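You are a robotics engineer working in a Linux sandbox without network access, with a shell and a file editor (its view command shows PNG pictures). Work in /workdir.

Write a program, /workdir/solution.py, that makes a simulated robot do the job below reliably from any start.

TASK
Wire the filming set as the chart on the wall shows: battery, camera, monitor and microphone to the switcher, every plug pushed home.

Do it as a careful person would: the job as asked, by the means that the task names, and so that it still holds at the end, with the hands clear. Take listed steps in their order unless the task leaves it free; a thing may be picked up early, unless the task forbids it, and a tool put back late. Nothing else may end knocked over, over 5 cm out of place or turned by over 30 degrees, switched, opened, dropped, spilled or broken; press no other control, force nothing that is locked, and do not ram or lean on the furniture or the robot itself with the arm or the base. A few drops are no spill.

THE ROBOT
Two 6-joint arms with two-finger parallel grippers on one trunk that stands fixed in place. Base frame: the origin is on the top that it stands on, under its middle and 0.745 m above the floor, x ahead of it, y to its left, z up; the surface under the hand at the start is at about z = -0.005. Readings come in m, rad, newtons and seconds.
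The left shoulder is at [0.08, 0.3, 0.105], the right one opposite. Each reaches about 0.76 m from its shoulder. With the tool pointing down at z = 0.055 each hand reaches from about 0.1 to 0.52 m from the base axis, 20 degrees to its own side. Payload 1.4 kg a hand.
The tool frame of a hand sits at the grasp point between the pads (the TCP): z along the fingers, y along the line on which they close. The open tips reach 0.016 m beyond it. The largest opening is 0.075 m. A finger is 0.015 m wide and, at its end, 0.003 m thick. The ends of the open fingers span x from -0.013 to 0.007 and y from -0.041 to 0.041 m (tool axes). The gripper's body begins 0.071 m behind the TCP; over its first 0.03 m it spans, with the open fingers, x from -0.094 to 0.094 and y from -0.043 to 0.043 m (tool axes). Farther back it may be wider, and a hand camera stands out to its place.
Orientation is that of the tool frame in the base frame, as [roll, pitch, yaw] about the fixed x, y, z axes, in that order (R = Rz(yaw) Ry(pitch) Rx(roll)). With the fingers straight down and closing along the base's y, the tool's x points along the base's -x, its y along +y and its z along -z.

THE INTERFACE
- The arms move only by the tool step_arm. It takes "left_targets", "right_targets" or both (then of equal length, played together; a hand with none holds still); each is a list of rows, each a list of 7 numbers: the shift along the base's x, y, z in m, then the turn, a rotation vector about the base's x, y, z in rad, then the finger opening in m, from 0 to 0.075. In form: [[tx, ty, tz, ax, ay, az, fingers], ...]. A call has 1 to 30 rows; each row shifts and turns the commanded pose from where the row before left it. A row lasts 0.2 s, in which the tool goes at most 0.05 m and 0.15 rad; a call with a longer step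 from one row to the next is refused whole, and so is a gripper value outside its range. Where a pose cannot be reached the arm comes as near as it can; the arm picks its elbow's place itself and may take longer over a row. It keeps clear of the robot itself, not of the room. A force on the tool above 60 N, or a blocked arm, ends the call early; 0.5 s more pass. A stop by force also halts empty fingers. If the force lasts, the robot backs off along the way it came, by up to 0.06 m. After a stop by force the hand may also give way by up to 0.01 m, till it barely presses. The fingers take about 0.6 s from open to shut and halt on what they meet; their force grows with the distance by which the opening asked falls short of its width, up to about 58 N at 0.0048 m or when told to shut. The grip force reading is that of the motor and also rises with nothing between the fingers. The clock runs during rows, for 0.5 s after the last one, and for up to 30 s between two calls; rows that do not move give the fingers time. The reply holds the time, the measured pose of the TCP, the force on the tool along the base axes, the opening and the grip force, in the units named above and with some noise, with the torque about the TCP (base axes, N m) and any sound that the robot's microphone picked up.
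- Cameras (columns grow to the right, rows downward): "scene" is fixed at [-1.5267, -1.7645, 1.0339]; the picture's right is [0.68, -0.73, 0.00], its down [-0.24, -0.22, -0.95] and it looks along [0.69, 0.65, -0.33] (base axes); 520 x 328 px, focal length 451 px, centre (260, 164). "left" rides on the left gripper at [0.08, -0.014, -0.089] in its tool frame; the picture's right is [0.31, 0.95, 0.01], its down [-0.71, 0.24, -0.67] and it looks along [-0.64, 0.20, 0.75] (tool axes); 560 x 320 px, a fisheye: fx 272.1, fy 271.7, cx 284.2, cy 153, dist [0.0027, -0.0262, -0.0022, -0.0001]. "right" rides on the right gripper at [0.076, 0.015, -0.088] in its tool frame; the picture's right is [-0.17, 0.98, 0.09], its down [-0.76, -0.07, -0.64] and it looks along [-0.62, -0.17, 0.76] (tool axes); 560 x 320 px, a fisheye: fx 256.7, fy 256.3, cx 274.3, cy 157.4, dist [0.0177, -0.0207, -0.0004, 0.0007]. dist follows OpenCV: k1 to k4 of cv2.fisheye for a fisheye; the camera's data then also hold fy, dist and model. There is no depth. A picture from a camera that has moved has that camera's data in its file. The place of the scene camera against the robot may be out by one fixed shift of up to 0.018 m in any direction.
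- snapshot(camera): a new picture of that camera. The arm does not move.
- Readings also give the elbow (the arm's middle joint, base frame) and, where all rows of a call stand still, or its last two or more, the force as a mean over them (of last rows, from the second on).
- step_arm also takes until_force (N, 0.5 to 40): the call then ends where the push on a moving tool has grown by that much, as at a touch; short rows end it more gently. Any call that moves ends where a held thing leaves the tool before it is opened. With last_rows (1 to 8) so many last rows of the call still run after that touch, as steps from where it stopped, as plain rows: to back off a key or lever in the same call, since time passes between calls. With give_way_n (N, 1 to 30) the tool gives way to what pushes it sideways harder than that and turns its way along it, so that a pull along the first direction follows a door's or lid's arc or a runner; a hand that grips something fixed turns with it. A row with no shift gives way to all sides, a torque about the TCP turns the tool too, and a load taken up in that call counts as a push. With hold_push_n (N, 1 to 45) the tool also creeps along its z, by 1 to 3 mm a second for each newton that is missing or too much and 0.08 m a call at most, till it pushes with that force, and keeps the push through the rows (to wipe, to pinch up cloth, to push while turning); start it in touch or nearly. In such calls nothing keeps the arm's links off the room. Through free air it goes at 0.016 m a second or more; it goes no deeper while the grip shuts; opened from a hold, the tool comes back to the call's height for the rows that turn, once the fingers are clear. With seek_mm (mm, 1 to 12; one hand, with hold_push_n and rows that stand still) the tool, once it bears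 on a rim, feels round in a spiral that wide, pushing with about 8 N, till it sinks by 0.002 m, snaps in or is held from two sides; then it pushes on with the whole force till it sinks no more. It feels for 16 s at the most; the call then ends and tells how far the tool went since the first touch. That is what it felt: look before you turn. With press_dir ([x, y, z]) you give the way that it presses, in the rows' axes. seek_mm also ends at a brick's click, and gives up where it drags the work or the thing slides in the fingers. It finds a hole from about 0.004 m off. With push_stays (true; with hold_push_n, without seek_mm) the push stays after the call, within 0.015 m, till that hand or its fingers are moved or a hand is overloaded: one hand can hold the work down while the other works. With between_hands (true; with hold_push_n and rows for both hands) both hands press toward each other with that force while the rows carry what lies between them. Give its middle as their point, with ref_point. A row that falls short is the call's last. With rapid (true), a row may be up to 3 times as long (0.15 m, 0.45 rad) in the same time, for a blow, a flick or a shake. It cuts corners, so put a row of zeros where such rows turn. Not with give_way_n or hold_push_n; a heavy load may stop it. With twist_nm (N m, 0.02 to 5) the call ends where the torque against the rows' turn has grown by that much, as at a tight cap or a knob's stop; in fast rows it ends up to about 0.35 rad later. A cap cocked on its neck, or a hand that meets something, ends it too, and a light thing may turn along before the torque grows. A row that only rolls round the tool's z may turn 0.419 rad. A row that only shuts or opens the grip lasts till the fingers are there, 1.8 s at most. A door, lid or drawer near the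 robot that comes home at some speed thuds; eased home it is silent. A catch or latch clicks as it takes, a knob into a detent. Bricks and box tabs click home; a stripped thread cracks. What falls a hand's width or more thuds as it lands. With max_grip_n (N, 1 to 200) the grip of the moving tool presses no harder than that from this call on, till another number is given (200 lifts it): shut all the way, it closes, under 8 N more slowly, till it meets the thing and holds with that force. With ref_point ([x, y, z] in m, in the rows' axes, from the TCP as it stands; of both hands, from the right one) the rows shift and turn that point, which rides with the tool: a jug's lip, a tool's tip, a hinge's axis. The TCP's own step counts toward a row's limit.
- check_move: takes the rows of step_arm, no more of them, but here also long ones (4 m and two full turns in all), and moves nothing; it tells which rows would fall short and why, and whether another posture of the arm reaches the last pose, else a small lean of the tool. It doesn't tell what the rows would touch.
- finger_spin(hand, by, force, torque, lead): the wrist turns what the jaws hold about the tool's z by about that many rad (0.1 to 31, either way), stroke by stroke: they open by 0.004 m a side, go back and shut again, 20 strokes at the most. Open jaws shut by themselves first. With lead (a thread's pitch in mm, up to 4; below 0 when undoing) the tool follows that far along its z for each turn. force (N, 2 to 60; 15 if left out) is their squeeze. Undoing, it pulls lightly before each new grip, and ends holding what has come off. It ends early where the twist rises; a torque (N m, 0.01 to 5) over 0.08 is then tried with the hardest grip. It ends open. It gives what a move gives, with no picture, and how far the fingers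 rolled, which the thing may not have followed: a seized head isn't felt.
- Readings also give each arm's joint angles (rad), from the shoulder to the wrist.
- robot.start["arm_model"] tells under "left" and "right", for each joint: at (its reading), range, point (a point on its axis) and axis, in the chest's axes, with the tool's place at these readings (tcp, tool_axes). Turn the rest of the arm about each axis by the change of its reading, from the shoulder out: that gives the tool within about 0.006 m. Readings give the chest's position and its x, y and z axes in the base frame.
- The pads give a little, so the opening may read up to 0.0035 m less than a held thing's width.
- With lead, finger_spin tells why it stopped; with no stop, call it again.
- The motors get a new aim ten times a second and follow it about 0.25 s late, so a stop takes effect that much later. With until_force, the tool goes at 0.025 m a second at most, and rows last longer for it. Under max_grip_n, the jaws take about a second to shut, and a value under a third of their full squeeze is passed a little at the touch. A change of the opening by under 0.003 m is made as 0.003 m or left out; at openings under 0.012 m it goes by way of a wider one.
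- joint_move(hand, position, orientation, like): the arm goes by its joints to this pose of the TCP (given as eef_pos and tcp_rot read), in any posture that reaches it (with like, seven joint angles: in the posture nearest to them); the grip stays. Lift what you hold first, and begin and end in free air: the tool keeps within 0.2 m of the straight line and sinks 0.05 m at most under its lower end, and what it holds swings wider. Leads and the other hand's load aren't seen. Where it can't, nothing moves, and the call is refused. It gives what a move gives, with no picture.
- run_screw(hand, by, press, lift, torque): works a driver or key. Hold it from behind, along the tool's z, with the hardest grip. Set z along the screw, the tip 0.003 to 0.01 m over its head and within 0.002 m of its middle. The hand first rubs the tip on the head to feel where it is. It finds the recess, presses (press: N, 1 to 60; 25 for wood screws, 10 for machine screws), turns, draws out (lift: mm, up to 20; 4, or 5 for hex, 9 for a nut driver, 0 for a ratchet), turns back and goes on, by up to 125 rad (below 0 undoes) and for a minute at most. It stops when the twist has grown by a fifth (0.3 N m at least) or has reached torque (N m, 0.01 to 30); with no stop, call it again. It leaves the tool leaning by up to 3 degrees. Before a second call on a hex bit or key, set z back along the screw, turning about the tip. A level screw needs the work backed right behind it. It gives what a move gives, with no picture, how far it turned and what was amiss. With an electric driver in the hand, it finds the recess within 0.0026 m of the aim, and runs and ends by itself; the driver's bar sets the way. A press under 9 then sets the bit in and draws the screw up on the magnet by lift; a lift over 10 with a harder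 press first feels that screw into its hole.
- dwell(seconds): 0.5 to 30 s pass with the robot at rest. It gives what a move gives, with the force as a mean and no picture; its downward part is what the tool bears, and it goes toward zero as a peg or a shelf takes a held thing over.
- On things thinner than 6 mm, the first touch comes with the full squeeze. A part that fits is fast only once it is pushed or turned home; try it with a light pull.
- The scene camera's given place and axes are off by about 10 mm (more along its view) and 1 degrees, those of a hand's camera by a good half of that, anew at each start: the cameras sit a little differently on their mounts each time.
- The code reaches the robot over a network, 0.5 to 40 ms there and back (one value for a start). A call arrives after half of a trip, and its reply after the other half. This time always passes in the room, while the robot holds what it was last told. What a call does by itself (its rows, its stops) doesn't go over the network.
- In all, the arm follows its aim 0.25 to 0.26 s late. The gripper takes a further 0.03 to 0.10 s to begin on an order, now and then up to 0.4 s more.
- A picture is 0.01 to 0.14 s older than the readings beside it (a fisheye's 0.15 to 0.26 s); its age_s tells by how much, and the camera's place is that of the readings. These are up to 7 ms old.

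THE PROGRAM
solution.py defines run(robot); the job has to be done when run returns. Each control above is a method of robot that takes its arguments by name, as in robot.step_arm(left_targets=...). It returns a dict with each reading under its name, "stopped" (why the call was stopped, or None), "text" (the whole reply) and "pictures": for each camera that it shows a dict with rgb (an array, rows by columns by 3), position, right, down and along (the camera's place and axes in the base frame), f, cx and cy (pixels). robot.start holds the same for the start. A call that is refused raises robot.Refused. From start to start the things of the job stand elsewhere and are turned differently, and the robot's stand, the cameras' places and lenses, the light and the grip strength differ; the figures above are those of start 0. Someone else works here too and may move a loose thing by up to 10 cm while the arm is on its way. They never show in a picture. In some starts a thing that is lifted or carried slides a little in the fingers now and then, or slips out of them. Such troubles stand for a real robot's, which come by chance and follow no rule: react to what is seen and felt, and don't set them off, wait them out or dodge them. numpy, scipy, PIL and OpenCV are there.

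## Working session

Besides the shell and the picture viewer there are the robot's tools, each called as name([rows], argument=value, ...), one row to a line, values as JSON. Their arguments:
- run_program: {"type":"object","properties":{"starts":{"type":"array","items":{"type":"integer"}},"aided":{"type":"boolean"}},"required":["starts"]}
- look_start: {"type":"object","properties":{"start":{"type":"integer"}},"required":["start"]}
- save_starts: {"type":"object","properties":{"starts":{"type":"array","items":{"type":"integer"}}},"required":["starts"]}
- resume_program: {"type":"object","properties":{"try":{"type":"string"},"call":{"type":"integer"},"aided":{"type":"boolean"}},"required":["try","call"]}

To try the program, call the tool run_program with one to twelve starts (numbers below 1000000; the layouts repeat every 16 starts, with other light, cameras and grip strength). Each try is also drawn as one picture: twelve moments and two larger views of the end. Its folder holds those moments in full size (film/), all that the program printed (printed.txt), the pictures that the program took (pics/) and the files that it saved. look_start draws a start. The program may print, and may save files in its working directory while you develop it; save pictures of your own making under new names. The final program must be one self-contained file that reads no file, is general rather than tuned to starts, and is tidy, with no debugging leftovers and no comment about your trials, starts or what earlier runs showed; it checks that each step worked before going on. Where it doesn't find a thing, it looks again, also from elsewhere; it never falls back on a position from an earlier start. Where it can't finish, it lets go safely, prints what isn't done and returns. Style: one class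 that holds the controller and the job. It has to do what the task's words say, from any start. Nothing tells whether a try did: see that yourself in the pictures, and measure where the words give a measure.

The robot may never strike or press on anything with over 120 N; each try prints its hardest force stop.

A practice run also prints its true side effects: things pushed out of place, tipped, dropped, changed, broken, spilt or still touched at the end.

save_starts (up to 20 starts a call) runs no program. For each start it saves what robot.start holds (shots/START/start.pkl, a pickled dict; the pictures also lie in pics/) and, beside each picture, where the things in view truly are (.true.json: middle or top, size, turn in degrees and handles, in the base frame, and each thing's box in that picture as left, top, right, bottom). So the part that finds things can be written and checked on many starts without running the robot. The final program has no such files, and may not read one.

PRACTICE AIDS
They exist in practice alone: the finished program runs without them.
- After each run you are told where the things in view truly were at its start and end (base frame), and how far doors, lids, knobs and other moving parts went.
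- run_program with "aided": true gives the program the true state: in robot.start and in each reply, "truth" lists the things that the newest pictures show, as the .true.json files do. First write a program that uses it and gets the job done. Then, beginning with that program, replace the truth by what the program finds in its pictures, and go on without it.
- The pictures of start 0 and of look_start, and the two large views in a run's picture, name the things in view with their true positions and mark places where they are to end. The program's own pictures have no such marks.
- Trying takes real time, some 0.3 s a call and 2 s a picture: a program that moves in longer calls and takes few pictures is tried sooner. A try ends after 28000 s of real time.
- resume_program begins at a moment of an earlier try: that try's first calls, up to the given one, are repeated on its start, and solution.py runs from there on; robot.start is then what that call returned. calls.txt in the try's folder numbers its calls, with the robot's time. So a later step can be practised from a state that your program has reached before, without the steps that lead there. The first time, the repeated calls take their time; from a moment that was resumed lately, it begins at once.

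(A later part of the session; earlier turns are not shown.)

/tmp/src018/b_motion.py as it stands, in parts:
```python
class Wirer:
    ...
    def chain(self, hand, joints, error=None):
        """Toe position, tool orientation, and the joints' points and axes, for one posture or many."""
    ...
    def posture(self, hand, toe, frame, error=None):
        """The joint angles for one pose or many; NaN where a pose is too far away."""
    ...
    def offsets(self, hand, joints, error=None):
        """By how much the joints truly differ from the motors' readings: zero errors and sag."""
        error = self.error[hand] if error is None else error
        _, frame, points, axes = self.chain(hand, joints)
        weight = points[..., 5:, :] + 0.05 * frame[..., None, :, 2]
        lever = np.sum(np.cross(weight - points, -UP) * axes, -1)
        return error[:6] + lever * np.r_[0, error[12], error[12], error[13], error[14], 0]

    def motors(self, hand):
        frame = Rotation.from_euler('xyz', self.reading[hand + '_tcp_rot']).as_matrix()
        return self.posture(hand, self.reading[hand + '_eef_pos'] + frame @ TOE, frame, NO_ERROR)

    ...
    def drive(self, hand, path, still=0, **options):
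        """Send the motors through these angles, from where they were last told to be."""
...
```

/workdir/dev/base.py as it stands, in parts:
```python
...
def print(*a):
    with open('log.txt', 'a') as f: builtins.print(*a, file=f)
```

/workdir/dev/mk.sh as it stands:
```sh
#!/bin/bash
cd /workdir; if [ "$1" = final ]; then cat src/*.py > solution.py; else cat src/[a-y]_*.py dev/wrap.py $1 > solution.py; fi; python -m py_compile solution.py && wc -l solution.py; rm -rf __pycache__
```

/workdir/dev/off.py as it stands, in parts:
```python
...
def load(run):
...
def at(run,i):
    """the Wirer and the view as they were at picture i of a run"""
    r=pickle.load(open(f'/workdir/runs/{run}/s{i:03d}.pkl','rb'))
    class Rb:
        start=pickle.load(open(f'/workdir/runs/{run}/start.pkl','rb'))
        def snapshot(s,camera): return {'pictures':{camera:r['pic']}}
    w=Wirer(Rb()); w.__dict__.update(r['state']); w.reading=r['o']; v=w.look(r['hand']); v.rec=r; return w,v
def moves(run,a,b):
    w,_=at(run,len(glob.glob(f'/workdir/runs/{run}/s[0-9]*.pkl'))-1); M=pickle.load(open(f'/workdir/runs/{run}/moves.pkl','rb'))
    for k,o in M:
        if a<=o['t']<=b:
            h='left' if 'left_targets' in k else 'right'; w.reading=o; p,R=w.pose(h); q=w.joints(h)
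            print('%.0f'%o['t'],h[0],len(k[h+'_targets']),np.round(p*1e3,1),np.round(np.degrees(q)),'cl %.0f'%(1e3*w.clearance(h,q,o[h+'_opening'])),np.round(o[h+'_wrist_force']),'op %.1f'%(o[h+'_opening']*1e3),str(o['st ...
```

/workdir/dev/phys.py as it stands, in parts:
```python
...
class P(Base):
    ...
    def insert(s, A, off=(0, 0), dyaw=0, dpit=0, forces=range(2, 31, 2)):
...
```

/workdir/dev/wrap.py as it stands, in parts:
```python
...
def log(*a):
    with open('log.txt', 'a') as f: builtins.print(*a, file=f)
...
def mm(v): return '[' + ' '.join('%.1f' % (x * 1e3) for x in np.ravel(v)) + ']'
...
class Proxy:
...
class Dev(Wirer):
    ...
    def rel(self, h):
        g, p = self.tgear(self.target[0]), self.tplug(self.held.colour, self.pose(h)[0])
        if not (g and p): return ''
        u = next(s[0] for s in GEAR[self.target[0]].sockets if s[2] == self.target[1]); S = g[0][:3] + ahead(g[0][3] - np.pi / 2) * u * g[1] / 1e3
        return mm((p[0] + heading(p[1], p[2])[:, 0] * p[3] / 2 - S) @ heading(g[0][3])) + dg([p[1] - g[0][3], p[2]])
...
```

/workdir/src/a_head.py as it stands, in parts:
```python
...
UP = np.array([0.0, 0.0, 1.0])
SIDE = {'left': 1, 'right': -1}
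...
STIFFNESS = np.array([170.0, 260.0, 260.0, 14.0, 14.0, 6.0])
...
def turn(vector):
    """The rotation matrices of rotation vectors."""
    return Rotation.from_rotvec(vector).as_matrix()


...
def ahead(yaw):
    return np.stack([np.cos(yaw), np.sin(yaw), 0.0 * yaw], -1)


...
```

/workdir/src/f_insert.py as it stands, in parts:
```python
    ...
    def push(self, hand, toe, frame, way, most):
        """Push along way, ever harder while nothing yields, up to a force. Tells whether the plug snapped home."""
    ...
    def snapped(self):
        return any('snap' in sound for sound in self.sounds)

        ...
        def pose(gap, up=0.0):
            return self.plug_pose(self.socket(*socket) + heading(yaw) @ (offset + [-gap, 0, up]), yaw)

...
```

run_program(starts=[0,2,3,6,10,11], aided=true)

```text
start 0: the program ran to its end; ended at 1182 s after 657 calls; force stops 0; side effects: none; picture: runs/019_start0/film.png
truly, at the start (base frame, m): yellow plug middle [0.241, 0.281, 0.002], turned -22.0 degrees; yellow plug middle [0.133, -0.167, 0.002], turned 174.0 degrees; red lead middle [0.306, 0.125, -0.002]; red plug middle [0.378, 0.334, 0.001], turned -31.0 degrees; red plug middle [0.228, -0.082, 0.001], turned 159.0 degrees; white lead middle [0.268, -0.071, -0.001]; white plug middle [0.306, 0.147, 0.002], turned -11.0 degrees; white plug middle [0.211, -0.285, 0.002], turned 160.0 degrees; blue lead middle [0.356, 0.002, -0.002]; blue plug middle [0.434, 0.207, 0.001], turned -16.0 degrees; blue plug middle [0.321, -0.215, 0.001], turned 179.0 degrees; battery middle [0.521, 0.34, 0.072], turned -63.0 degrees; monitor middle [0.437, -0.236, 0.095], turned -101.0 degrees; microphone middle [0.372, -0.368, 0.104], turned -115.0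 degrees; camera middle [0.519, 0.186, 0.071], turned -96.0 degrees; small fountain tier middle [0.453, 0.43, 0.01], turned -101.0 degrees
truly, at the end (base frame, m): yellow lead middle [0.287, -0.185, 0.016]; yellow plug middle [0.35, -0.365, 0.038], turned -116.0 degrees; red lead middle [0.295, 0.244, 0.003]; red plug middle [0.222, 0.27, 0.005], turned 74.0 degrees; white lead middle [0.333, 0.208, 0.018]; white plug middle [0.449, 0.304, 0.037], turned -64.0 degrees; blue lead middle [0.333, 0.116, 0.016]; blue plug middle [0.439, 0.196, 0.037], turned -98.0 degrees; microphone middle [0.413, -0.395, 0.104], turned -115.0 degrees; monitor middle [0.437, -0.236, 0.095], turned -101.0 degrees; large fountain tier middle [0.367, 0.617, 0.013], turned -118.0 degrees; small fountain tier middle [0.473, 0.441, 0.01], turned -103.0 degrees; battery middle [0.521, 0.34, 0.072], turned -63.0 degrees; camera middle [0.519, 0.186, 0.071], turned -96.0 degrees
Not plugged in: monitor, VIDEO
Not plugged in: switcher, OUT

start 2: the program ran to its end; ended at 828 s after 474 calls; force stops 0; side effects: none; picture: runs/019_start2/film.png
truly, at the start (base frame, m): yellow lead middle [0.177, -0.106, 0.001]; yellow plug middle [0.153, 0.122, 0.005], turned 17.0 degrees; yellow plug middle [0.163, -0.335, 0.005], turned 179.0 degrees; red lead middle [0.19, 0.092, 0.002]; red plug middle [0.162, 0.304, 0.004], turned 14.0 degrees; red plug middle [0.235, -0.112, 0.005], turned -142.0 degrees; white lead middle [0.355, 0.07, 0.002]; white plug middle [0.243, 0.248, 0.005], turned 56.0 degrees; white plug middle [0.39, -0.143, 0.005], turned -176.0 degrees; blue lead middle [0.331, 0.07, 0.001]; blue plug middle [0.299, 0.283, 0.004], turned 23.0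 degrees; blue plug middle [0.296, -0.141, 0.004], turned 171.0 degrees; battery middle [0.438, 0.36, 0.071], turned -106.0 degrees; monitor middle [0.475, -0.222, 0.094], turned -90.0 degrees; camera middle [0.454, 0.21, 0.07], turned -83.0 degrees; microphone middle [0.422, -0.374, 0.102], turned -97.0 degrees
truly, at the end (base frame, m): yellow lead middle [0.176, -0.106, 0.001]; yellow plug middle [0.151, 0.122, 0.005], turned 18.0 degrees; yellow plug middle [0.163, -0.335, 0.005], turned 179.0 degrees; red lead middle [0.159, 0.085, 0.002]; red plug middle [0.118, 0.3, 0.004], turned -1.0 degrees; red plug middle [0.238, -0.117, 0.004], turned -144.0 degrees; white lead middle [0.322, 0.029, 0.002]; white plug middle [0.163, 0.13, 0.005], turned 38.0 degrees; white plug middle [0.394, -0.132, 0.005], turned 176.0 degrees; blue lead middle [0.313, 0.096, 0.018]; blue plug middle [0.311, -0.06, 0.015], turned -49.0 degrees; blue plug middle [0.403, 0.213, 0.039], turned -90.0 degrees; small fountain tier middle [0.318, 0.437, 0.013], turned -57.0 degrees; microphone middle [0.422, -0.374, 0.102], turned -97.0 degrees; battery middle [0.438, 0.36, 0.071], turned -106.0 degrees; large fountain tier middle [0.258, 0.67, 0.016], turned -128.0 degrees
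Not plugged in: battery, 12 V
Not plugged in: switcher, 12 V
Not plugged in: switcher, IN 2
Not plugged in: monitor, VIDEO
Not plugged in: switcher, OUT
Not plugged in: microphone, SOUND
Not plugged in: switcher, MIC

start 3: the program ran to its end; ended at 996 s after 594 calls; force stops 0; side effects: none; picture: runs/019_start3/film.png
truly, at the start (base frame, m): yellow lead middle [0.238, 0.065, -0.006]; yellow plug middle [0.207, 0.288, -0.002], turned 32.0 degrees; yellow plug middle [0.232, -0.166, -0.002], turned 180.0 degrees; red lead middle [0.258, 0.171, -0.006]; red plug middle [0.254, 0.392, -0.002], turned 1.0 degrees; red plug middle [0.262, -0.05, -0.002], turned -179.0 degrees; white lead middle [0.334, -0.067, -0.006]; white plug middle [0.311, 0.15, -0.002], turned 21.0 degrees; white plug middle [0.311, -0.286, -0.002], turned 174.0 degrees; blue lead middle [0.377, 0.032, -0.006]; blue plug middle [0.359, 0.251, -0.002], turned 3.0 degrees; blue plug middle [0.396, -0.188, -0.002], turned -173.0 degrees; camera middle [0.471, 0.242, 0.065], turned -87.0 degrees; monitor middle [0.498, -0.175, 0.089], turned -86.0 degrees; microphone middle [0.464, -0.351, 0.097], turned -82.0 degrees; battery middle [0.4, 0.395, 0.066], turned -103.0 degrees
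truly, at the end (base frame, m): yellow lead middle [0.289, -0.21, 0.003]; yellow plug middle [0.242, 0.0, -0.002], turned 18.0 degrees; yellow plug middle [0.437, -0.336, 0.033], turned -83.0 degrees; red lead middle [0.302, 0.122, 0.008]; red plug middle [0.396, 0.236, 0.032], turned -85.0 degrees; red plug middle [0.408, 0.062, 0.033], turned -82.0 degrees; white lead middle [0.215, 0.184, -0.001]; white plug middle [0.309, 0.134, 0.002], turned -78.0 degrees; white plug middle [0.33, 0.16, 0.0], turned -124.0 degrees; blue lead middle [0.317, -0.074, 0.009]; blue plug middle [0.411, 0.023, 0.033], turned -87.0 degrees; blue plug middle [0.426, -0.18, 0.032], turned -86.0 degrees; battery middle [0.4, 0.395, 0.066], turned -103.0 degrees; small fountain tier middle [0.3, 0.583, 0.006], turned -39.0 degrees; fountain crown middle [0.422, 0.511, 0.005], turned -96.0 degrees; camera middle [0.473, 0.242, 0.065], turned -86.0 degrees
Not plugged in: battery, 12 V
Not plugged in: switcher, 12 V
Not plugged in: microphone, SOUND
Not plugged in: switcher, MIC

start 6: the program ran to its end; ended at 751 s after 390 calls; force stops 0; side effects: none; picture: runs/019_start6/film.png
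truly, at the start (base frame, m): yellow lead middle [0.183, 0.027, -0.005]; yellow plug middle [0.142, 0.248, -0.001], turned 33.0 degrees; yellow plug middle [0.154, -0.202, -0.001], turned 174.0 degrees; red lead middle [0.286, 0.115, -0.005]; red plug middle [0.233, 0.324, -0.002], turned 26.0 degrees; red plug middle [0.251, -0.092, -0.002], turned 166.0 degrees; white lead middle [0.392, -0.054, -0.005]; white plug middle [0.43, 0.159, -0.001], turned -16.0 degrees; white plug middle [0.342, -0.257, -0.001], turned 154.0 degrees; blue lead middle [0.367, 0.129, -0.003]; blue plug middle [0.351, 0.339, -0.002], turned -28.0 degrees; blue plug middle [0.378, -0.09, -0.001], turned 171.0 degrees; camera middle [0.502, 0.28, 0.068], turned -96.0 degrees; microphone middle [0.462, -0.332, 0.101], turned -93.0 degrees; battery middle [0.533, 0.409, 0.069], turned -74.0 degrees; monitor middle [0.472, -0.172, 0.093], turned -103.0 degrees
truly, at the end (base frame, m): yellow lead middle [0.173, 0.027, -0.005]; yellow plug middle [0.143, 0.255, -0.001], turned 17.0 degrees; yellow plug middle [0.153, -0.202, -0.001], turned 173.0 degrees; red lead middle [0.307, 0.01, 0.004]; red plug middle [0.285, 0.23, -0.002], turned 7.0 degrees; red plug middle [0.384, -0.173, 0.034], turned -105.0 degrees; white lead middle [0.402, -0.054, -0.004]; white plug middle [0.432, 0.164, -0.001], turned -6.0 degrees; white plug middle [0.341, -0.259, -0.001], turned 157.0 degrees; blue lead middle [0.35, 0.127, -0.005]; blue plug middle [0.353, 0.345, -0.002], turned -20.0 degrees; blue plug middle [0.378, -0.093, -0.002], turned -170.0 degrees; microphone middle [0.462, -0.332, 0.101], turned -93.0 degrees; camera middle [0.502, 0.28, 0.068], turned -96.0 degrees; monitor middle [0.466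, -0.186, 0.093], turned -98.0 degrees; battery middle [0.533, 0.409, 0.069], turned -74.0 degrees
Not plugged in: battery, 12 V
Not plugged in: switcher, 12 V
Not plugged in: camera, VIDEO
Not plugged in: switcher, IN 2
Not plugged in: monitor, VIDEO
Not plugged in: switcher, OUT
Not plugged in: microphone, SOUND
Not plugged in: switcher, MIC

start 10: the program ran to its end; ended at 1256 s after 666 calls; force stops 0; side effects: none; picture: runs/019_start10/film.png
truly, at the start (base frame, m): yellow lead middle [0.181, 0.126, -0.001]; yellow plug middle [0.212, 0.352, 0.003], turned -2.0 degrees; yellow plug middle [0.189, -0.102, 0.003], turned 174.0 degrees; red lead middle [0.187, -0.01, 0.001]; red plug middle [0.261, 0.141, 0.002], turned -77.0 degrees; red plug middle [0.21, -0.221, 0.002], turned -176.0 degrees; white lead middle [0.331, -0.076, -0.001]; white plug middle [0.371, 0.141, 0.003], turned -9.0 degrees; white plug middle [0.269, -0.286, 0.003], turned 164.0 degrees; blue lead middle [0.299, 0.097, -0.001]; blue plug middle [0.304, 0.316, 0.002], turned -21.0 degrees; blue plug middle [0.301, -0.124, 0.002], turned 177.0 degrees; battery middle [0.449, 0.377, 0.07], turned -71.0 degrees; camera middle [0.472, 0.198, 0.069], turned -97.0 degrees; microphone middle [0.416, -0.408, 0.101], turned -130.0 degrees; monitor middle [0.449, -0.231, 0.093], turned -94.0 degrees
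truly, at the end (base frame, m): yellow lead middle [0.385, -0.387, 0.009]; yellow plug middle [0.25, -0.206, 0.003], turned 50.0 degrees; yellow plug middle [0.54, -0.552, 0.038], turned -137.0 degrees; red lead middle [0.332, 0.025, 0.022]; red plug middle [0.394, 0.014, 0.037], turned -94.0 degrees; red plug middle [0.398, 0.13, 0.002], turned -39.0 degrees; white lead middle [0.333, -0.076, -0.001]; white plug middle [0.375, 0.14, 0.003], turned -12.0 degrees; white plug middle [0.272, -0.288, 0.003], turned 160.0 degrees; blue lead middle [0.276, 0.084, 0.01]; blue plug middle [0.375, 0.202, 0.002], turned 177.0 degrees; blue plug middle [0.244, 0.179, 0.008], turned 145.0 degrees; small fountain tier middle [0.391, 0.479, 0.011], turned -58.0 degrees; battery middle [0.449, 0.377, 0.07], turned -71.0 degrees; large fountain tier middle [0.301, 0.627, 0.014], turned -99.0 degrees; monitor middle [0.449, -0.231, 0.093], turned -94.0 degrees
Not plugged in: battery, 12 V
Not plugged in: switcher, 12 V
Not plugged in: monitor, VIDEO
Not plugged in: switcher, OUT
Not plugged in: switcher, MIC

start 11: the program ran to its end; ended at 1192 s after 633 calls; force stops 0; side effects: none; picture: runs/019_start11/film.png
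truly, at the start (base frame, m): yellow lead middle [0.232, 0.054, -0.003]; yellow plug middle [0.202, 0.247, 0.001], turned 53.0 degrees; red lead middle [0.339, 0.058, -0.003]; red plug middle [0.3, 0.274, 0.0], turned 23.0 degrees; red plug middle [0.344, -0.163, 0.0], turned -179.0 degrees; white lead middle [0.246, -0.039, -0.003]; white plug middle [0.314, 0.172, 0.001], turned -15.0 degrees; white plug middle [0.182, -0.251, 0.001], turned 159.0 degrees; blue lead middle [0.316, -0.103, -0.001]; blue plug middle [0.382, 0.101, 0.0], turned -15.0 degrees; blue plug middle [0.296, -0.313, 0.0], turned -159.0 degrees; battery middle [0.511, 0.313, 0.069], turned -96.0 degrees; microphone middle [0.375, -0.408, 0.099], turned -85.0 degrees; monitor middle [0.447, -0.264, 0.092], turned -99.0 degrees; camera middle [0.489, 0.159, 0.068], turned -90.0 degrees; fountain crown middle [0.512, 0.434, 0.008], turned -60.0 degrees
truly, at the end (base frame, m): yellow lead middle [0.293, -0.243, 0.024]; yellow plug middle [0.408, -0.098, 0.036], turned -97.0 degrees; yellow plug middle [0.355, -0.402, 0.036], turned 93.0 degrees; red lead middle [0.257, -0.055, 0.003]; red plug middle [0.259, 0.146, 0.0], turned -12.0 degrees; red plug middle [0.346, -0.201, 0.008], turned -143.0 degrees; white lead middle [0.243, -0.089, 0.004]; white plug middle [0.266, -0.135, 0.004], turned 173.0 degrees; white plug middle [0.165, -0.244, 0.001], turned 143.0 degrees; blue lead middle [0.305, 0.063, 0.016]; blue plug middle [0.411, 0.158, 0.036], turned -89.0 degrees; blue plug middle [0.409, -0.015, 0.035], turned -94.0 degrees; microphone middle [0.423, -0.4, 0.099], turned -88.0 degrees; small fountain tier middle [0.38, 0.491, 0.009], turned -149.0 degrees; monitor middle [0.447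, -0.264, 0.092], turned -99.0 degrees; large fountain tier middle [0.338, 0.632, 0.013], turned -51.0 degrees
Not plugged in: battery, 12 V
Not plugged in: switcher, 12 V
Not plugged in: monitor, VIDEO
Not plugged in: switcher, OUT
```

```bash
cd /workdir; cat > dev/lg.sh <<'E'
#!/bin/bash
# one line per action
for r in "$@"; do echo "=== $r"; grep -v '^cal' /workdir/runs/$r/log.txt | tr '\n' ' ' | sed -E 's/ +/ /g; s/ search/\nS/g; s/! [0-9]+ snap None \[[^]]*\]//g; s/ call [0-9]+//g; s/ t[0-9]+ / /g; s/take True/T/g; s/take False/F/g; s/ None//g; s/==> //g; s/[(]'"'"'switcher'"'"', //g; s/, '"'"'(VIDEO|SOUND|12 V)'"'"'[)]//g; s/['"'"'()]//g; s/ way//g; s/ cost / c/g' | sed -E 's/^(S #[0-9]+) ([wrby]\[[^D]*){3,}DO/\1 .. DO/; s/DO #[0-9]+ //'; echo; done
E
chmod +x dev/lg.sh; dev/lg.sh 019_start2 019_start6 019_start0
```

```text
=== 019_start2

S #27 .. left red [235 -114] <-50> <0 43> camera c1.3 T [-0.7 0.5 2.7] shut[18.5] <0 43>[37] ! 102 stopped in row 4 left hand: the arm was blocked; the commanded pose is now the measured [push, push, press, press] #28 q0.54 sight0.28[0.0 0.5 -0.3] #29 q0.52[-0.1 0.2 -0.6]<-0 2> push [-4.9 0.4 7.2]<-1 15> 28[14.5 10.2 -7.6][-12.0 -0.9 -1.5]<5 11>F[-1 0 0] ~ camera [454 210 7] [480 213 0] after sight0.26[8.2 0.7 -0.0] [-15.2 -0.7 1.4] true [-16.7 -3.1 10.0]<7 17> ! 130 stopped in row 4 left hand: the arm was blocked; the commanded pose is now the measured [push, push, press, press] #31 q0.57 sight0.25[0.1 -0.6 -0.2] #32 q0.55[0.2 0.2 -0.5]<0 3> push [-4.3 -1.4 10.2]<-1 15> 26[-9.9 1.1 -4.5][-10.0 -0.8 2.5]<-2 11>F[-0 -1 0] after sight0.25[8.0 1.2 0.1] [-15.0 -1.2 5.8] true [-16.5 -0.8 13.6]<-2 16> ! 157 stopped in row 4 left hand: the arm was blocked; the commanded pose is now the measured [push, push, press, press] #34 q0.55 sight0.34[0.1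 0.3 -0.2] #35 q0.53[-0.2 0.1 -0.6]<-0 2> push [-3.5 -0.8 7.6]<-2 16> 26[-7.4 0.5 -2.8][-7.1 -0.8 2.4]<-2 13>F[-0 -0 -0] after sight0.28[7.5 -0.0 0.2] [-14.5 0.0 2.0] true [-17.6 0.2 11.0]<-2 17> ! 181 stopped in row 4 left hand: the arm was blocked; the commanded pose is now the measured [push, push, press, press] #37 q0.52 sight0.31[0.1 1.5 0.5] #38 q0.53[-0.2 0.1 -0.5]<0 2> push [-4.3 1.2 9.2]<-2 15> 26[-13.0 2.6 -5.9][-13.0 4.2 0.5]<-2 11>F[0 0 -1] after sight0.26[8.4 -4.2 -0.0] [-15.4 4.2 2.9] true [-16.5 4.2 11.6]<-2 16> ! 208 stopped in row 4 left hand: the arm was blocked; the commanded pose is now the measured [push, push, press, press] #40 q0.54 sight0.28[0.1 -0.3 0.9] #41 q0.52[0.3 0.2 -0.5]<0 3> push [-4.3 -2.8 9.2]<-2 15> 26[-9.1 1.6 -3.9][-9.0 -1.8 4.0]<-2 12>F[0 -0 0] after sight0.26[9.2 1.9 -0.3] [-16.2 -1.9 2.9] true [-17.5 -1.8 11.6]<-2 16> -
S #53 .. left blue [295 -142] <-93> <0 43> camera c1.4 T [-1.8 -0.8 0.6] shut[18.5] <0 43>[37]  #54 q0.61 sight0.30[-0.1 0.6 0.3] #55 q0.59[1.3 0.3 1.1]<-0 0> push [-4.5 0.0 -0.1]<0 0> SNAP 8[9.9 0.9 1.3][7.5 0.0 0.4]<0 -1>F[-17 1 8] SEATED
S #57 b[312 280]<65>0.98 left blue [312 280] <65> <0 37> IN 2 c1.1 ! 279 stopped in row 3 left hand: the held thing left the tool; the commanded pose is now the [carry_out, take, take, shift] F [-0.2 1.3 1.7] shut[18.5] -
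S #59 b[306 283]<69>0.99 left blue [306 283] <69> <0 32> to [250 -70]<-92> c2.3 T [-0.7 -0.0 2.1] shut[18.4] <0 32>[37] -
S #70 b[197 -40]<-81>1.01 left blue [198 32] <-125> <0 32> cord to [279 -10]<-84> c4.1 T [-2.2 1.8 3.8] shut[2.6] <0 32>[23] -
S #81 b[320 -62]<-92>0.99 left blue [320 -62] <-92> <0 37> IN 2 c0.7 F -
S #92 b[320 -63]<-92>0.99 right blue [320 -63] <-92> <-180 32> to [285 -70]<-83> c2.6 F [-1.0 1.2 3.3] shut[11.2] -
S #104 b[318 -59]<-93>0.99 left blue [318 -59] <-93> <0 37> IN 2 c0.7 F -
S #115 b[319 -60]<-94>0.98 right blue [313 -27] <-70> <-180 3> cord to [281 -36]<-83> c3.9 F [0.5 0.2 3.1] shut[0.0] -
S #126 b[318 -57]<-64>0.98 right blue [318 -57] <-64> <9 37> IN 2 c1.4 F - END seated 1 calls 474 pics 127 t 828 real 1176 
=== 019_start6

S #26 .. left blue [352 345] <60> <0 43> camera c0.6 T [-1.0 1.2 2.7] shut[19.9] <0 43>[38] -
S #33 .. left red [250 -88] <-100> <0 37> monitor c0.8 T [-2.0 0.4 4.0] shut[19.8] <0 37>[38] -
S #45 .. left red [244 315] <48> <0 43> camera c0.9 T [-0.9 -0.1 5.4] shut[19.8] <0 43>[38] -
S #57 .. right red [252 -97] <-45> <9 37> monitor c1.2 T [-1.3 -0.0 3.4] shut[19.6] <0 37>[38] #58 q0.71 sight0.33[0.3 -1.0 0.9] #59 q0.69[-0.3 -0.9 0.0]<0 -1> push [-3.2 0.7 1.1]<-1 1> 28[22.5 -11.5 2.3][3.3 -0.0 0.7]<-9 -2>F[-29 -4 8] after sight0.24[-7.1 0.5 0.7] [0.1 -0.5 0.2] true [3.3 -0.0 1.1]<-9 1> ! 224 stopped in row 4 right hand: the arm was blocked; the commanded pose is now the measured [push, push, press, press] push [3.3 -0.0 1.1]<-9 1> 32[18.2 -2.8 0.4][5.6 -0.5 0.3]<-6 -3>F[-2 2 2] ~ monitor [472 -172 -13] [466 -181 -8] after sight0.26[-13.1 0.7 0.2] [6.1 -0.7 0.3] true [6.0 0.3 1.1]<-7 1> ! 246 stopped in row 4 right hand: the arm was blocked; the commanded pose is now the measured [push, push, press, press] push [6.0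 0.3 1.1]<-7 1> 30[17.3 -6.3 -0.4][6.6 -1.8 0.7]<-6 -2>F[-2 -1 3] after sight0.25[-13.4 0.8 -0.3] [6.4 -0.8 -0.1] true [6.3 -1.7 0.5]<-7 2> -
S #73 .. left blue [349 343] <63> <0 37> monitor c1.9 T [-1.6 -0.1 2.6] shut[19.8] <0 37>[38] -
S #85 .. left blue [350 345] <69> <0 43> camera c0.6 T [-0.6 1.1 2.6] shut[19.6] <0 43>[38] -
S #97 .. right blue [376 -94] <-74> <17 37> monitor c1.8 F -
S #108 .. left red [247 215] <91> <-180 3> to [285 245]<78> c2.2 T [0.1 -0.7 6.2] shut[19.6] <-180 3>[38] - END seated 0 calls 390 pics 109 t 751 real 1024 
=== 019_start0

S #30 .. left red [376 331] <52> <0 43> camera c0.8 T [-0.9 1.1 0.4] shut[20.5] <0 43>[38] -
S #39 .. right blue [320 -212] <-85> <17 37> monitor c1.4 T [-0.6 0.1 0.7] shut[21.7] <17 37>[38] -
S #51 .. left blue [402 185] <50> <0 43> camera c0.6 T [-0.6 0.6 -0.1] shut[19.8] <0 43>[38]  #52 q0.60 sight0.30[-0.1 0.6 0.1] #53 q0.58[0.3 1.0 1.6]<-0 -0> push [-3.8 1.4 -0.4]<-2 0> SNAP 8[9.7 0.2 1.5][8.4 0.7 0.6]<-2 0>F[-14 -0 4] SEATED
S #55 b[299 -137]<-76>0.95 left blue [299 -137] <-76> <0 37> IN 2 c0.9 T [0.3 0.6 1.6] shut[20.0] <0 37>[38]  #56 q0.61 sight0.72[0.2 0.4 -1.1] #57 q0.60[-0.7 0.8 2.1]<-0 2> push [-3.8 0.3 -2.4]<0 -1> SNAP 10[10.7 0.1 2.0][9.5 -0.1 0.6]<0 -1>F[-12 -1 2] SEATED
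S #65 .. left yellow [133 -147] <-94> <0 32> to [320 -70]<-28> c3.3 T [-1.0 -0.2 5.6] shut[12.7] <0 32>[32] -
S #71 .. right yellow [318 -79] <-35> <0 37> microphone c1.2 T [0.5 -1.2 0.2] shut[12.5] <0 37>[32]  #72 q0.61 sight0.26[0.2 0.7 -0.9] #73 q0.60[1.2 -0.3 1.8]<0 -2> push [-7.9 2.4 0.3]<-3 -1> SNAP 20[84.9 -5.4 1.3][28.8 0.8 0.9]<-1 0>F[-20 -2 3] SEATED ~ microphone [372 -368 -25] [413 -395 -25]
S #75 y[177 29]<99>0.98 right yellow [177 29] <99> <0 37> MIC c1.0 T [-0.4 0.2 3.0] shut[12.5] <0 37>[32]  #76 q0.61 sight0.62[0.5 0.1 -0.7] #77 q0.60[-2.1 -0.3 1.6]<0 2> push [-3.7 0.3 -1.0]<0 0> SNAP 8[31.8 -2.0 0.6][29.0 -0.5 1.0]<0 0>F[-10 -2 3] SEATED
S #82 .. right white [215 -285] <-100> <-180 3> to [215 -245]<-108> c3.5 T [-0.6 -0.2 1.3] shut[12.5] <-180 3>[32] -
S #87 .. left white [215 -249] <-102> <0 43> battery c2.1 T [-2.0 -0.4 2.2] shut[12.5] <0 43>[32]  #88 q0.63 sight0.29[-0.4 0.7 -0.0] #89 q0.63[-3.7 0.8 3.6]<-0 2> push [-4.9 0.7 -0.9]<0 1> SNAP 12[13.2 0.8 1.9][9.4 0.6 0.2]<1 -1>F[-13 1 -0] SEATED
S #92 w[402 231]<23>0.98 left white [268 189] <-13> <0 3> cord to [339 163]<-75> c6.5 T [-0.5 0.3 4.6] shut[3.0] <0 3>[23] -
S #94 w[378 36]<-38>0.98 left white [378 36] <-38> <0 37> 12 V c1.1 T [12.9 -8.8 5.0] shut[12.3] <0 37>[32]  #95 q0.57 sight0.63[0.2 0.2 -0.5] #96 q0.59[4.9 0.5 0.1]<-0 2> push [-0.2 1.6 -1.0]<1 0> SNAP 14[10.6 0.6 2.7][8.3 -0.8 1.0]<1 0>F[-17 1 3] SEATED
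S #98 r[396 346]<71>0.97 r[275 -69]<-114>0.95 left red [275 -69] <-114> <0 3> to [215 245]<106> c3.1 T [0.4 0.9 2.9] shut[19.8] <0 3>[38] -
S #108 r[374 403]<64>1.01 r[125 221]<98>0.92 right red [125 221] <98> <0 37> monitor c2.7 F -
S #119 r[373 403]<65>1.01 r[126 221]<107>0.94 right red [126 221] <107> <0 37> monitor c2.6 F -
S #130 r[374 403]<72>1.01 r[125 221]<110>0.93 right red [125 221] <110> <0 32> to [320 210]<34> c4.1 NO TRAVEL #130 right [241 -339 120] [134 198 49] <83 49 48 67 9 -27> at [136 192 86] take F -
S #140 r[374 402]<65>1.01 r[125 221]<102>0.93 right red [135 187] <110> <0 32> cord to [237 248]<68> c4.8 T [-0.7 -0.6 2.2] shut[2.0] <0 32>[23] -
S #152 r[380 417]<69>0.97 r[214 282]<62>0.87 left red [199 250] <70> <0 3> cord to [208 246]<79> c5.5 T [0.5 -0.5 7.5] shut[2.5] <0 3>[23] -
S #163 r[383 404]<72>0.96 r[237 275]<53>0.89 left red [237 275] <53> <-180 3> to [215 280]<86> c6.7 F -
S #174 r[384 404]<71>0.94 r[238 275]<52>0.89 left red [220 244] <64> <0 3> cord to [214 245]<88> c6.7 T [0.3 -0.1 7.1] shut[4.7] <0 3>[23] - END seated 6 calls 657 pics 175 t 1182 real 1649 
```

```bash
cd /workdir; dev/lg.sh 019_start3 019_start10 019_start11 | sed -E 's/stopped in row [0-9]+ (left|right) hand: //g; s/; the commanded pose[^]]*\]//g; s/#[0-9]+ q0.[0-9]+ sight[^#]*//g'
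```

```text
=== 019_start3

S #28 .. left red [254 393] <87> <0 43> camera c1.0 T [-0.3 0.4 -0.4] shut[19.0] <0 43>[38]  #30 q0.63[-1.6 0.8 1.4]<-1 1> push [-3.0 1.2 -0.5]<-1 1> SNAP 16[13.1 -0.8 1.5][8.8 -0.5 0.0]<-2 0>F[-26 1 11] SEATED
S #32 r[266 -85]<-82>1.00 left red [266 -85] <-82> <0 37> IN 2 c0.8 T [-2.7 -0.7 -2.5] shut[18.9] <0 37>[29]  #34 q0.67[0.9 0.8 0.4]<-0 2> push [-2.4 0.1 4.9]<1 -1> SNAP 22[66.4 3.5 -0.7][8.2 0.6 -0.0]<2 -3>F[-23 1 1] SEATED ~ switcher [435 45 6] [487 48 4]
S #37 .. right blue [389 -185] <-79> <0 37> monitor c0.9 T [0.7 -0.9 -2.3] shut[19.0] <9 37>[38]  #39 q0.58[0.2 -0.2 1.8]<0 0> push [-0.3 -1.4 -0.3]<-1 1> SNAP 18[13.8 0.3 2.0][8.8 -0.6 0.7]<0 1>F[-20 0 7] SEATED
S #41 b[350 164]<72>0.94 right blue [350 164] <72> <0 37> OUT c0.8 T [-0.7 0.6 -5.8] shut[19.0] <0 37>[29]  #43 q0.53[-2.1 -0.4 3.2]<-0 -1> push [-2.7 -1.2 -0.3]<0 1> SNAP 20[13.8 -3.0 1.7][8.4 0.1 -0.1]<0 -1>F[-27 1 6] SEATED
S #45 .. right yellow [232 -158] <-90> <-180 3> to [320 -350]<-78> c3.4 T [-0.4 0.6 0.4] shut[12.1] <-180 3>[31] -
S #47 .. right yellow [324 -358] <-83> <0 37> microphone c0.6 T [-0.2 -0.5 -0.9] shut[12.2] <0 37>[31] ! 275 the arm was blocked #49 q0.58[-2.0 -0.4 3.0]<-0 -1> push [-3.9 0.9 -0.1]<0 1> 26[70.7 5.5 0.2][20.5 0.2 0.7]<0 -1>F[0 -0 -2] ~ microphone [464 -351 8] [478 -342 7] after sight0.26[-26.3 0.3 -0.8] [19.3 -0.3 1.9] true [18.3 0.7 0.9]<2 1> ! 300 the arm was blocked push [18.3 0.7 0.9]<2 1> 26[37.1 3.5 -0.3][20.5 0.2 -0.3]<0 -1>F[-0 1 -1] after sight0.25[-26.7 0.1 -0.2] [19.7 -0.1 1.8] true [20.0 -0.8 0.9]<1 1> ! 325 the arm was blocked push [20.0 -0.8 0.9]<1 1> 26[37.3 6.1 0.1][20.3 -0.8 -0.3]<0 -1>F[0 0 -2] ~ microphone [478 -342 7] [476 -332 8] after sight0.25[-26.2 0.0 -0.3] [19.2 -0.0 1.6] true [21.2 0.0 -0.1]<1 1> -
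S #63 .. left yellow [232 -32] <98> <-180 32> to [215 35]<89> c2.2 T [-0.1 0.1 -1.7] shut[12.2] <-180 32>[31] -
S #74 w[311 149]<104>0.98 y[226 19]<118>1.01 right yellow [226 19] <118> <0 37> microphone c1.5 T [-0.6 -0.1 -1.4] shut[12.6] <0 37>[31] ! 432 the arm was blocked hand on something outside; the comman [push, push, press, press] #76 q0.54[-2.9 -0.5 2.0]<-0 3> push [-37.4 2.8 19.8]<5 21> 26[33.9 -6.1 5.0][-4.7 -8.3 20.1]<3 18>F[-2 -0 2] ~ microphone [476 -332 8] [512 -326 7] after sight0.38[22.5 4.6 -0.5] [-29.5 -4.6 8.8] true [-35.8 -4.0 24.0]<6 23> -
S #89 .. left white [310 150] <106> <-180 3> to [180 -140]<-143> c3.0 T [0.3 0.3 -2.9] shut[12.2] <-180 3>[31] -
S #100 .. left white [196 -112] <-116> <0 43> battery c1.9 T [-2.7 -0.7 -1.1] shut[12.1] <0 43>[31] -
S #113 .. left white [333 185] <16> <0 43> battery c1.0 T [1.9 0.4 -3.2] shut[12.1] <0 43>[31] -
S #125 .. right white [179 109] <-22> <-180 3> to [320 140]<-3> c2.7 T [0.1 0.1 -0.8] shut[12.1] <-180 3>[31] - END seated 4 calls 594 pics 126 t 996 real 1598 
=== 019_start10

S #27 .. left blue [302 318] <64> <0 43> camera c0.7 T [0.7 0.9 1.0] shut[18.8] <0 43>[38] -
S #36 .. left red [209 -224] <-86> <0 43> camera c1.7 T [-0.5 -0.1 0.9] shut[18.8] <0 43>[38]  #38 q0.54[-3.6 0.9 2.7]<-1 -3> push [1.3 0.7 0.3]<0 3> SNAP 18[19.7 -4.5 2.2][7.7 0.2 0.9]<-3 2>F[-17 -1 2] SEATED ~ camera [472 198 -7] [486 195 -4]
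S #41 r[305 175]<-16>0.95 left red [305 175] <-16> <0 37> IN 2 c4.9 T [-0.0 -0.5 0.8] shut[19.1] <0 37>[38] ~ camera [486 195 -4] [472 180 16] ! 157 pop [push, push, press, press] ! 170 the arm was blocked #43 q0.48[-3.0 0.9 1.9]<-1 0> push [-0.5 -1.3 0.7]<1 1> 26[-3.5 -23.1 -6.7][-8.9 -27.6 -9.4]<-3 -4>F[-1 1 -0] after sight0.31[8.3 -9.0 0.1] [-15.3 9.0 -0.9] true [-14.6 -29.3 -0.8]<1 2> #46 q0.44[-3.9 0.6 2.0]<-0 -0> push [0.2 2.8 0.7]<1 1> 28[2.8 -0.5 0.5][0.2 2.4 -0.1]<0 -1>F[-32 0 6] after sight0.65[10.2 -0.8 0.0] [-17.2 0.8 1.3] true [-13.9 2.8 1.2]<1 2>  #49 q0.47[-1.9 1.2 1.3]<-0 1> push [-2.7 1.6 -0.7]<1 0> SNAP 10[9.9 -0.5 1.5][8.3 0.9 1.3]<0 0>F[-15 -1 5] SEATED
S #56 .. right blue [303 -150] <-46> <0 37> monitor c0.6 T [-0.7 0.4 1.0] shut[18.8] <0 37>[38] -
S #62 .. right blue [303 -156] <-36> <0 37> monitor c0.6 T [-0.1 -0.1 0.8] shut[19.1] <0 37>[38] -
S #74 .. right blue [302 -160] <-28> <0 32> to [320 140]<64> c3.1 T [1.0 -0.5 0.9] shut[19.1] <0 32>[38] -
S #85 .. left blue [297 137] <43> <-180 3> to [250 210]<81> c2.4 F -
S #96 .. right blue [267 119] <27> <0 32> cord to [244 176]<79> c3.7 T [0.7 -0.0 -0.2] shut[5.2] <0 32>[23] -
S #107 .. left yellow [184 -79] <-98> <0 32> to [320 175]<30> c3.3 T [-0.2 -1.7 2.4] shut[12.2] <0 32>[31] -
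S #118 .. right yellow [340 165] <17> <0 37> microphone c3.7 T [-0.6 -0.0 -2.4] shut[11.9] <0 37>[31] -
S #130 .. right yellow [353 162] <29> <0 37> microphone c1.9 T [-0.8 0.0 -3.0] shut[11.9] <0 37>[31]  #132 q0.56[-0.2 0.1 1.5]<0 7> push [-9.7 0.8 -0.9]<-1 -2> SNAP 16[292.7 -22.4 -1.3][26.6 2.4 5.7]<1 -1>F[-15 -5 -1] SEATED
S #134 y[260 -213]<139>1.01
S #135 y[260 -214]<141>1.01
S #145 y[255 -206]<133>1.01 right yellow [255 -206] <133> <-17 37> MIC c1.8 F -
S #156 y[260 -214]<139>1.01
S #166 y[260 -214]<140>1.01
S #176 y[261 -214]<140>1.01
S #186 y[260 -214]<141>1.01
S #196 y[261 -214]<140>1.01 END seated 3 calls 666 pics 196 t 1256 real 1787 
=== 019_start11

S #27 .. right blue [383 103] <61> <0 43> camera c0.6 T [-0.4 1.5 -3.0] shut[18.9] <0 43>[38]  #30 q0.56[1.4 -0.8 2.5]<0 1> push [-3.0 0.4 1.0]<1 0> SNAP 10[12.6 -4.3 0.6][8.0 -0.6 0.6]<1 -1>F[-14 -1 2] SEATED
S #32 b[300 -183]<-63>0.96 left blue [300 -183] <-63> <0 37> IN 2 c0.9 T [0.4 -0.1 -0.7] shut[19.2] <0 37>[38]  #34 q0.69[0.2 0.8 0.7]<0 2> push [-1.5 0.9 -0.1]<0 -1> SNAP 16[15.4 0.5 2.1][7.7 -0.1 0.4]<-1 -2>F[-18 -1 4] SEATED
S #41 .. right red [345 -163] <-82> <17 37> monitor c1.6 F -
S #46 .. left white [180 -254] <-108> <0 43> battery c2.3 F -
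S #57 .. right yellow [137 -123] <-114> <-180 3> to [320 -245]<-49> c3.3 T [0.3 -0.1 2.8] shut[11.9] <-180 3>[31] -
S #68 .. right yellow [319 -242] <-51> <0 37> microphone c1.0 T [-0.6 0.9 -0.9] shut[12.3] <0 37>[31] -
S #80 .. right yellow [322 -238] <-45> <0 37> microphone c0.8 T [1.4 -1.0 -1.2] shut[12.3] <0 37>[31] ! 303 snap the arm was blocked #82 q0.62[-2.4 -0.8 2.2]<0 1> push [-74.2 2.4 -0.7]<179 0> SNAP 28[77.1 9.3 0.1][-42.0 1.6 0.7]<178 -1>F[-2 -1 2] SEATED ~ microphone [375 -408 5] [423 -400 2]
S #84 y[216 -212]<65>0.85 right yellow [216 -212] <65> <9 37> MIC c5.3 T [-1.0 0.1 -0.4] shut[12.3] <0 37>[31] NO TRAVEL #85 right [214 -213 21] [344 -88 68] <48 -1 117 42 -30 51> at [219 -210 28] line_up ! 319 thud [carry_out, carry_out, lay_down, shift] -
S #86 y[246 -198]<49>0.87 right yellow [246 -198] <49> <0 3> to [285 -105]<74> c2.3 T [-0.3 -0.4 0.8] shut[11.9] <0 3>[22] -
S #97 y[290 -97]<68>0.98 right yellow [290 -97] <68> <0 37> MIC c0.6 T [-0.4 -0.8 -0.2] shut[11.9] <0 37>[31]  #99 q0.57[-2.6 -0.9 3.9]<0 8> push [-4.7 2.4 1.9]<3 1> SNAP 22[35.8 -4.7 1.3][29.1 -1.1 1.3]<0 0>F[-22 2 4] SEATED
S #103 .. left white [181 -248] <-133> <17 43> battery c3.0 F -
S #110 .. right red [343 -163] <-85> <17 37> monitor c3.3 F -
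S #121 .. left red [301 277] <105> <-180 32> to [215 245]<102> c3.1 T [1.5 -0.5 1.8] shut[19.2] <-180 32>[38] -
S #132 .. left white [318 173] <80> <0 3> to [320 350]<53> c3.2 F [5.0 -2.8 13.7] -
S #143 .. left white [318 171] <80> <-17 43> battery c1.9 F [4.6 3.6 10.1] -
S #154 .. right white [321 171] <73> <0 32> to [250 -210]<-66> c3.5 T [4.5 6.5 3.4] shut[11.5] <0 32>[31] -
S #165 .. right red [263 163] <89> <0 32> to [250 210]<94> c2.3 T [0.2 0.5 -0.7] shut[19.2] <0 32>[29] -
S #176 .. right red [350 -197] <-65> <0 37> monitor c0.6 T [-0.6 0.1 -0.9] shut[18.9] <0 37>[38] - END seated 4 calls 633 pics 178 t 1192 real 1725 
```

```bash
cd /workdir; export OMP_NUM_THREADS=1; cat > /tmp/q.py <<'E'
import sys; sys.path.insert(0,'/workdir/dev')
from off import *
for run in ('019_start3','019_start6','019_start11'):
    w,_=at(run,40); M=pickle.load(open(f'/workdir/runs/{run}/moves.pkl','rb')); cmd={}; n=0
    for i,(k,o) in enumerate(M):
        h='left' if 'left_targets' in k else 'right'
        if h in cmd:
            for r in k[h+'_targets']: cmd[h]=cmd[h][0]+r[:3],turn(r[3:6])@cmd[h][1]
        R=Rotation.from_euler('xyz',o[h+'_tcp_rot']).as_matrix(); p=np.array(o[h+'_eef_pos'])
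        if any('blocked' in str(m[1]['stopped']) for m in M[i:i+4]) and n<1:
            w.reading=o; print(run,i,np.round(o[h+'_wrist_force']),np.round(o[h+'_torque'],1),np.round(np.degrees(w.motors(h))),np.round(np.sum(k[h+'_targets'],0)[:6],3),str(o['stopped'])[:400])
            n+=bool(o['stopped'])
        if o['stopped']: cmd[h]=p,R
E
python /tmp/q.py; grep -A48 "microphone" runs/019_start3/push.txt | sed -n '3,48p' | cut -c3- | paste - - | head -24; grep -n -i "hold_push\|press_dir" dev/e*.py dev/phys.py | cut -c1-200
```

```text
019_start3 221 [-18.  -2.   2.] [ 0.   0.2 -0. ] [-12.   3. 126.  15.  14. -15.] [ 0.01  0.    0.01 -0.   -0.03  0.01] None
019_start3 222 [-19.  -1.   0.] [-0.   0.2 -0.1] [-12.   3. 125.  16.  13. -15.] [ 0.01  0.    0.01 -0.   -0.03  0.01] None
019_start3 223 [-24.  -2.   3.] [-0.   0.2 -0.1] [-12.   3. 125.  15.  13. -15.] [ 0.01  0.    0.01 -0.   -0.03  0.01] None
019_start3 224 [ 0. -0. -2.] [ 0.  -0.1 -0.1] [-12.   4. 125.  17.  13. -14.] [ 0.01  0.    0.01 -0.   -0.03  0.01] stopped in row 4 (right hand): the arm was blocked; the commanded pose is now the measured one
019_start6 159 [-25.   7.   4.] [0.1 0.2 0.1] [ 28.   3. 123.  23. -22.  40.] [ 0.01 -0.    0.01  0.   -0.03 -0.01] None
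019_start6 160 [-28.   9.   5.] [0.  0.1 0.1] [ 28.   2. 123.  22. -22.  40.] [ 0.01 -0.    0.01  0.   -0.03 -0.01] None
019_start6 161 [-29.   8.   3.] [0.  0.2 0.2] [ 27.   3. 123.  23. -22.  40.] [ 0.01 -0.    0.01  0.   -0.03 -0.01] None
019_start6 162 [-2.  2.  2.] [-0.2  0.   0.2] [ 27.   2. 123.  24. -20.  39.] [ 0.01 -0.    0.01  0.   -0.03 -0.01] stopped in row 4 (right hand): the arm was blocked; the commanded pose is now the measured one
019_start11 216 [-24.  -1.   5.] [ 0.   0.3 -0.3] [-31. -14. 137.  22.  23. -25.] [ 0.01  0.    0.01 -0.01 -0.03  0.01] None
019_start11 217 [-25.   0.   5.] [ 0.1  0.3 -0.4] [-30. -14. 137.  22.  23. -24.] [ 0.  0.  0.  0. -0. -0.] None
019_start11 218 [-26.   1.   5.] [ 0.   0.3 -0.4] [-30. -14. 137.  21.  23. -24.] [ 0.  0.  0.  0. -0. -0.] None
019_start11 219 [-2. -1.  2.] [ 0.   0.  -0.1] [-30. -13. 136.  23.  21. -24.] [ 0.01  0.    0.01 -0.01 -0.03  0.01] stopped in row 4 (right hand): the arm was blocked; the commanded pose is now the measured one
[-3.9 -0.2 -0.1] true[-3.9 0.9 -0.1]<0 1>	2[2.5 -0.3 1.3][1.1 0.8 1.5]<1 2>F[-0 -0 -1]
2[3.3 -0.1 0.6][2.1 0.1 0.9]<0 1>F[-2 -1 0]	4[5.1 -0.3 0.5][4.1 -0.2 -0.1]<0 1>F[-1 -1 -2]
6[9.9 -0.0 2.2][6.2 0.5 3.5]<0 2>F[-2 0 -3]	6[11.4 -0.0 0.7][9.2 0.1 -0.1]<0 1>F[-4 1 -3]
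8[13.4 0.2 1.4][10.2 -0.1 0.9]<0 1>F[-5 -0 -3]	10[20.7 1.0 2.9][9.1 0.1 4.5]<0 2>F[-6 -0 -2]
10[28.0 0.4 3.3][9.1 0.7 4.5]<1 2>F[-7 2 -2]	10[35.7 0.7 3.0][10.1 0.6 3.9]<1 1>F[-7 -0 -2]
10[43.3 0.6 3.6][9.0 -0.3 4.9]<1 1>F[-6 0 -2]	10[50.6 1.7 3.9][9.2 0.7 4.9]<1 1>F[-5 1 -4]
10[58.6 1.6 3.0][10.1 0.6 4.9]<1 1>F[-6 0 -3]	10[65.4 1.6 2.7][10.1 0.6 3.9]<1 1>F[-6 1 -2]
10[69.0 2.5 2.4][14.3 0.4 3.3]<0 0>F[-7 0 -3]	10[70.6 2.8 1.6][17.4 1.0 0.7]<0 -1>F[-8 1 -3]
12[71.3 3.1 1.5][17.4 1.0 -0.3]<0 -1>F[-11 1 -2]	14[72.1 3.1 1.4][18.4 0.8 -0.3]<0 -1>F[-13 -1 2]
16[73.2 3.3 1.7][18.4 0.8 -0.3]<0 -1>F[-17 -0 1]	18[74.0 3.5 1.9][18.4 0.8 -0.3]<0 -1>F[-17 -0 3]
20[74.5 3.8 2.3][19.2 -1.0 -0.3]<1 -1>F[-18 0 2]	22[75.1 4.5 2.4][19.3 -0.1 0.7]<1 -1>F[-19 2 0]
24[75.9 4.7 2.4][19.3 -0.1 -0.3]<1 -1>F[-24 2 3]	26[70.7 5.5 0.2][20.5 0.2 0.7]<0 -1>F[0 -0 -2]
0[70.9 5.5 0.0][20.5 0.2 -0.3]<0 -1>F[0 -1 -1]	microphone', 'SOUND')
301	[0.0 0.0 0.0] true[18.3 0.7 0.9]<2 1>
2[1.1 1.4 1.1][19.3 0.6 2.3]<2 0>F[-2 -0 -3]	4[1.2 1.1 0.7][18.2 -0.3 -0.3]<2 -1>F[-6 1 -0]
6[1.5 1.7 1.2][18.2 -0.2 -0.3]<0 -1>F[-6 -0 -2]	8[4.0 1.1 1.6][19.2 0.3 1.3]<1 0>F[-4 1 -2]
8[6.5 0.7 1.9][18.2 0.4 2.3]<1 0>F[-6 0 -1]	8[9.6 0.9 2.2][18.2 0.4 2.3]<1 0>F[-7 -1 -2]
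8[12.5 0.9 2.6][18.2 0.4 3.3]<1 0>F[-6 0 -2]	8[17.2 0.8 2.0][18.4 1.4 3.3]<1 0>F[-7 1 -2]
8[21.9 -0.3 2.0][17.2 0.6 3.3]<1 0>F[-7 -0 -2]	8[26.9 -0.0 2.7][17.2 0.6 3.3]<1 0>F[-6 0 -2]
8[33.2 0.0 2.9][18.2 0.4 3.3]<1 0>F[-7 1 -2]	8[38.1 0.3 2.5][17.2 0.6 3.3]<1 0>F[-8 0 -1]
8[38.1 1.1 0.8][19.2 -0.3 0.7]<0 -1>F[-10 -0 -1]	10[38.5 1.1 0.8][19.2 -0.3 -0.3]<0 -1>F[-12 1 1]
12[39.0 1.4 1.1][19.3 0.7 -0.3]<0 -1>F[-14 -1 2]	14[39.4 1.4 1.5][19.3 0.7 -0.3]<0 -1>F[-14 -1 2]
16[40.0 1.6 1.6][19.3 0.7 -0.3]<0 -1>F[-19 1 1]	18[40.5 1.9 1.7][18.4 0.8 -0.3]<0 -1>F[-21 1 2]
dev/e7.py:21:        b.call(left_targets=[[0] * 7] * 20, hold_push_n=F, press_dir=list(f)); b.line(*A, tag=F); b.snap('right', str(F))
```

```bash
cd /workdir; cat > dev/res.py <<'E'
"""res.py RUN PIC BODYFILE: a dev solution that starts with the state saved at picture PIC"""
import sys,pickle,base64,glob,subprocess
run,i,body=sys.argv[1],int(sys.argv[2]),open(sys.argv[3]).read()
r=pickle.load(open(f'/workdir/runs/{run}/s{i:03d}.pkl','rb')); st=pickle.load(open(f'/workdir/runs/{run}/start.pkl','rb'))
blob=base64.b64encode(pickle.dumps((st,r['state']))).decode()
open('/tmp/res_tail.py','w').write(f'''
def run(robot):
    import base64
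    st, state = pickle.loads(base64.b64decode("{blob}")); p = Proxy.__new__(Proxy); p.__dict__.update(r=robot, start=st, Refused=robot.Refused, truth=robot.start.get('truth') or [], calls=0, moves=[], last={{}})
    pickle.dump(st, open('start.pkl', 'wb')); w = Dev(p); w.__dict__.update(state); w.reading = robot.start; w.aim = {{h: w.motors(h) for h in SIDE}}; w.gs = w.td = ''
    try: body(w, p)
    except Exception: log(traceback.format_exc()); print('EXCEPTION')
    pickle.dump(w.robot.moves, open('moves.pkl', 'wb')); log('END seated', len(w.seated), 'calls', p.calls)
{body}''')
subprocess.run(['/workdir/dev/mk.sh','/tmp/res_tail.py']); print('picture at call',r['call'])
E
cat > /tmp/b.py <<'E'
def body(w, p):
    h='right'; way=ahead(w.gear['microphone'][3]); toe,frame=w.pose(h); w.tr=[]; w.p0=toe,np.array([way,np.cross(UP,way),UP])
    def aim(F):
        joints = w.posture(h, toe, frame); _, _, points, axes = w.chain(h, joints)
        return joints - w.offsets(h, joints - w.error[h][:6]) + np.sum(np.cross(toe + frame @ [-0.007, 0, -0.003] - points, F*(way-.12*UP)) * axes, 1) / STIFFNESS
    def rep(tag): log(tag, mm(w.p0[1]@(w.pose(h)[0]-toe)), w.rel(h), np.round(w.p0[1]@w.reading[h+'_wrist_force']), w.reading['stopped'], w.sounds[-1:])
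    w.push(h,toe,frame,way,16); toe,frame=w.pose(h); toe=toe+.003*way
    for F in (6,12,18,22): w.drive(h,np.array([aim(F)]),2); rep(F)
    for top in (28,32,36,40,44):
        for F in (8,14,20): w.drive(h,np.linspace(w.aim[h],aim(F),4)[1:])
        w.drive(h,np.array([aim(F) for F in np.linspace(20,top,4)[1:]])); rep('top %d'%top)
        if w.snapped(): break
E
python dev/res.py 019_start3 50 /tmp/b.py; sed -n 276,282p runs/019_start3/calls.txt | cut -c1-100
```

```text
1299 solution.py
picture at call 278
276 421.6 s step_arm
277 423.7 s step_arm
278 423.7 s snapshot
279 425.1 s step_arm
280 426.4 s step_arm
281 427.7 s step_arm
282 429.1 s step_arm
```

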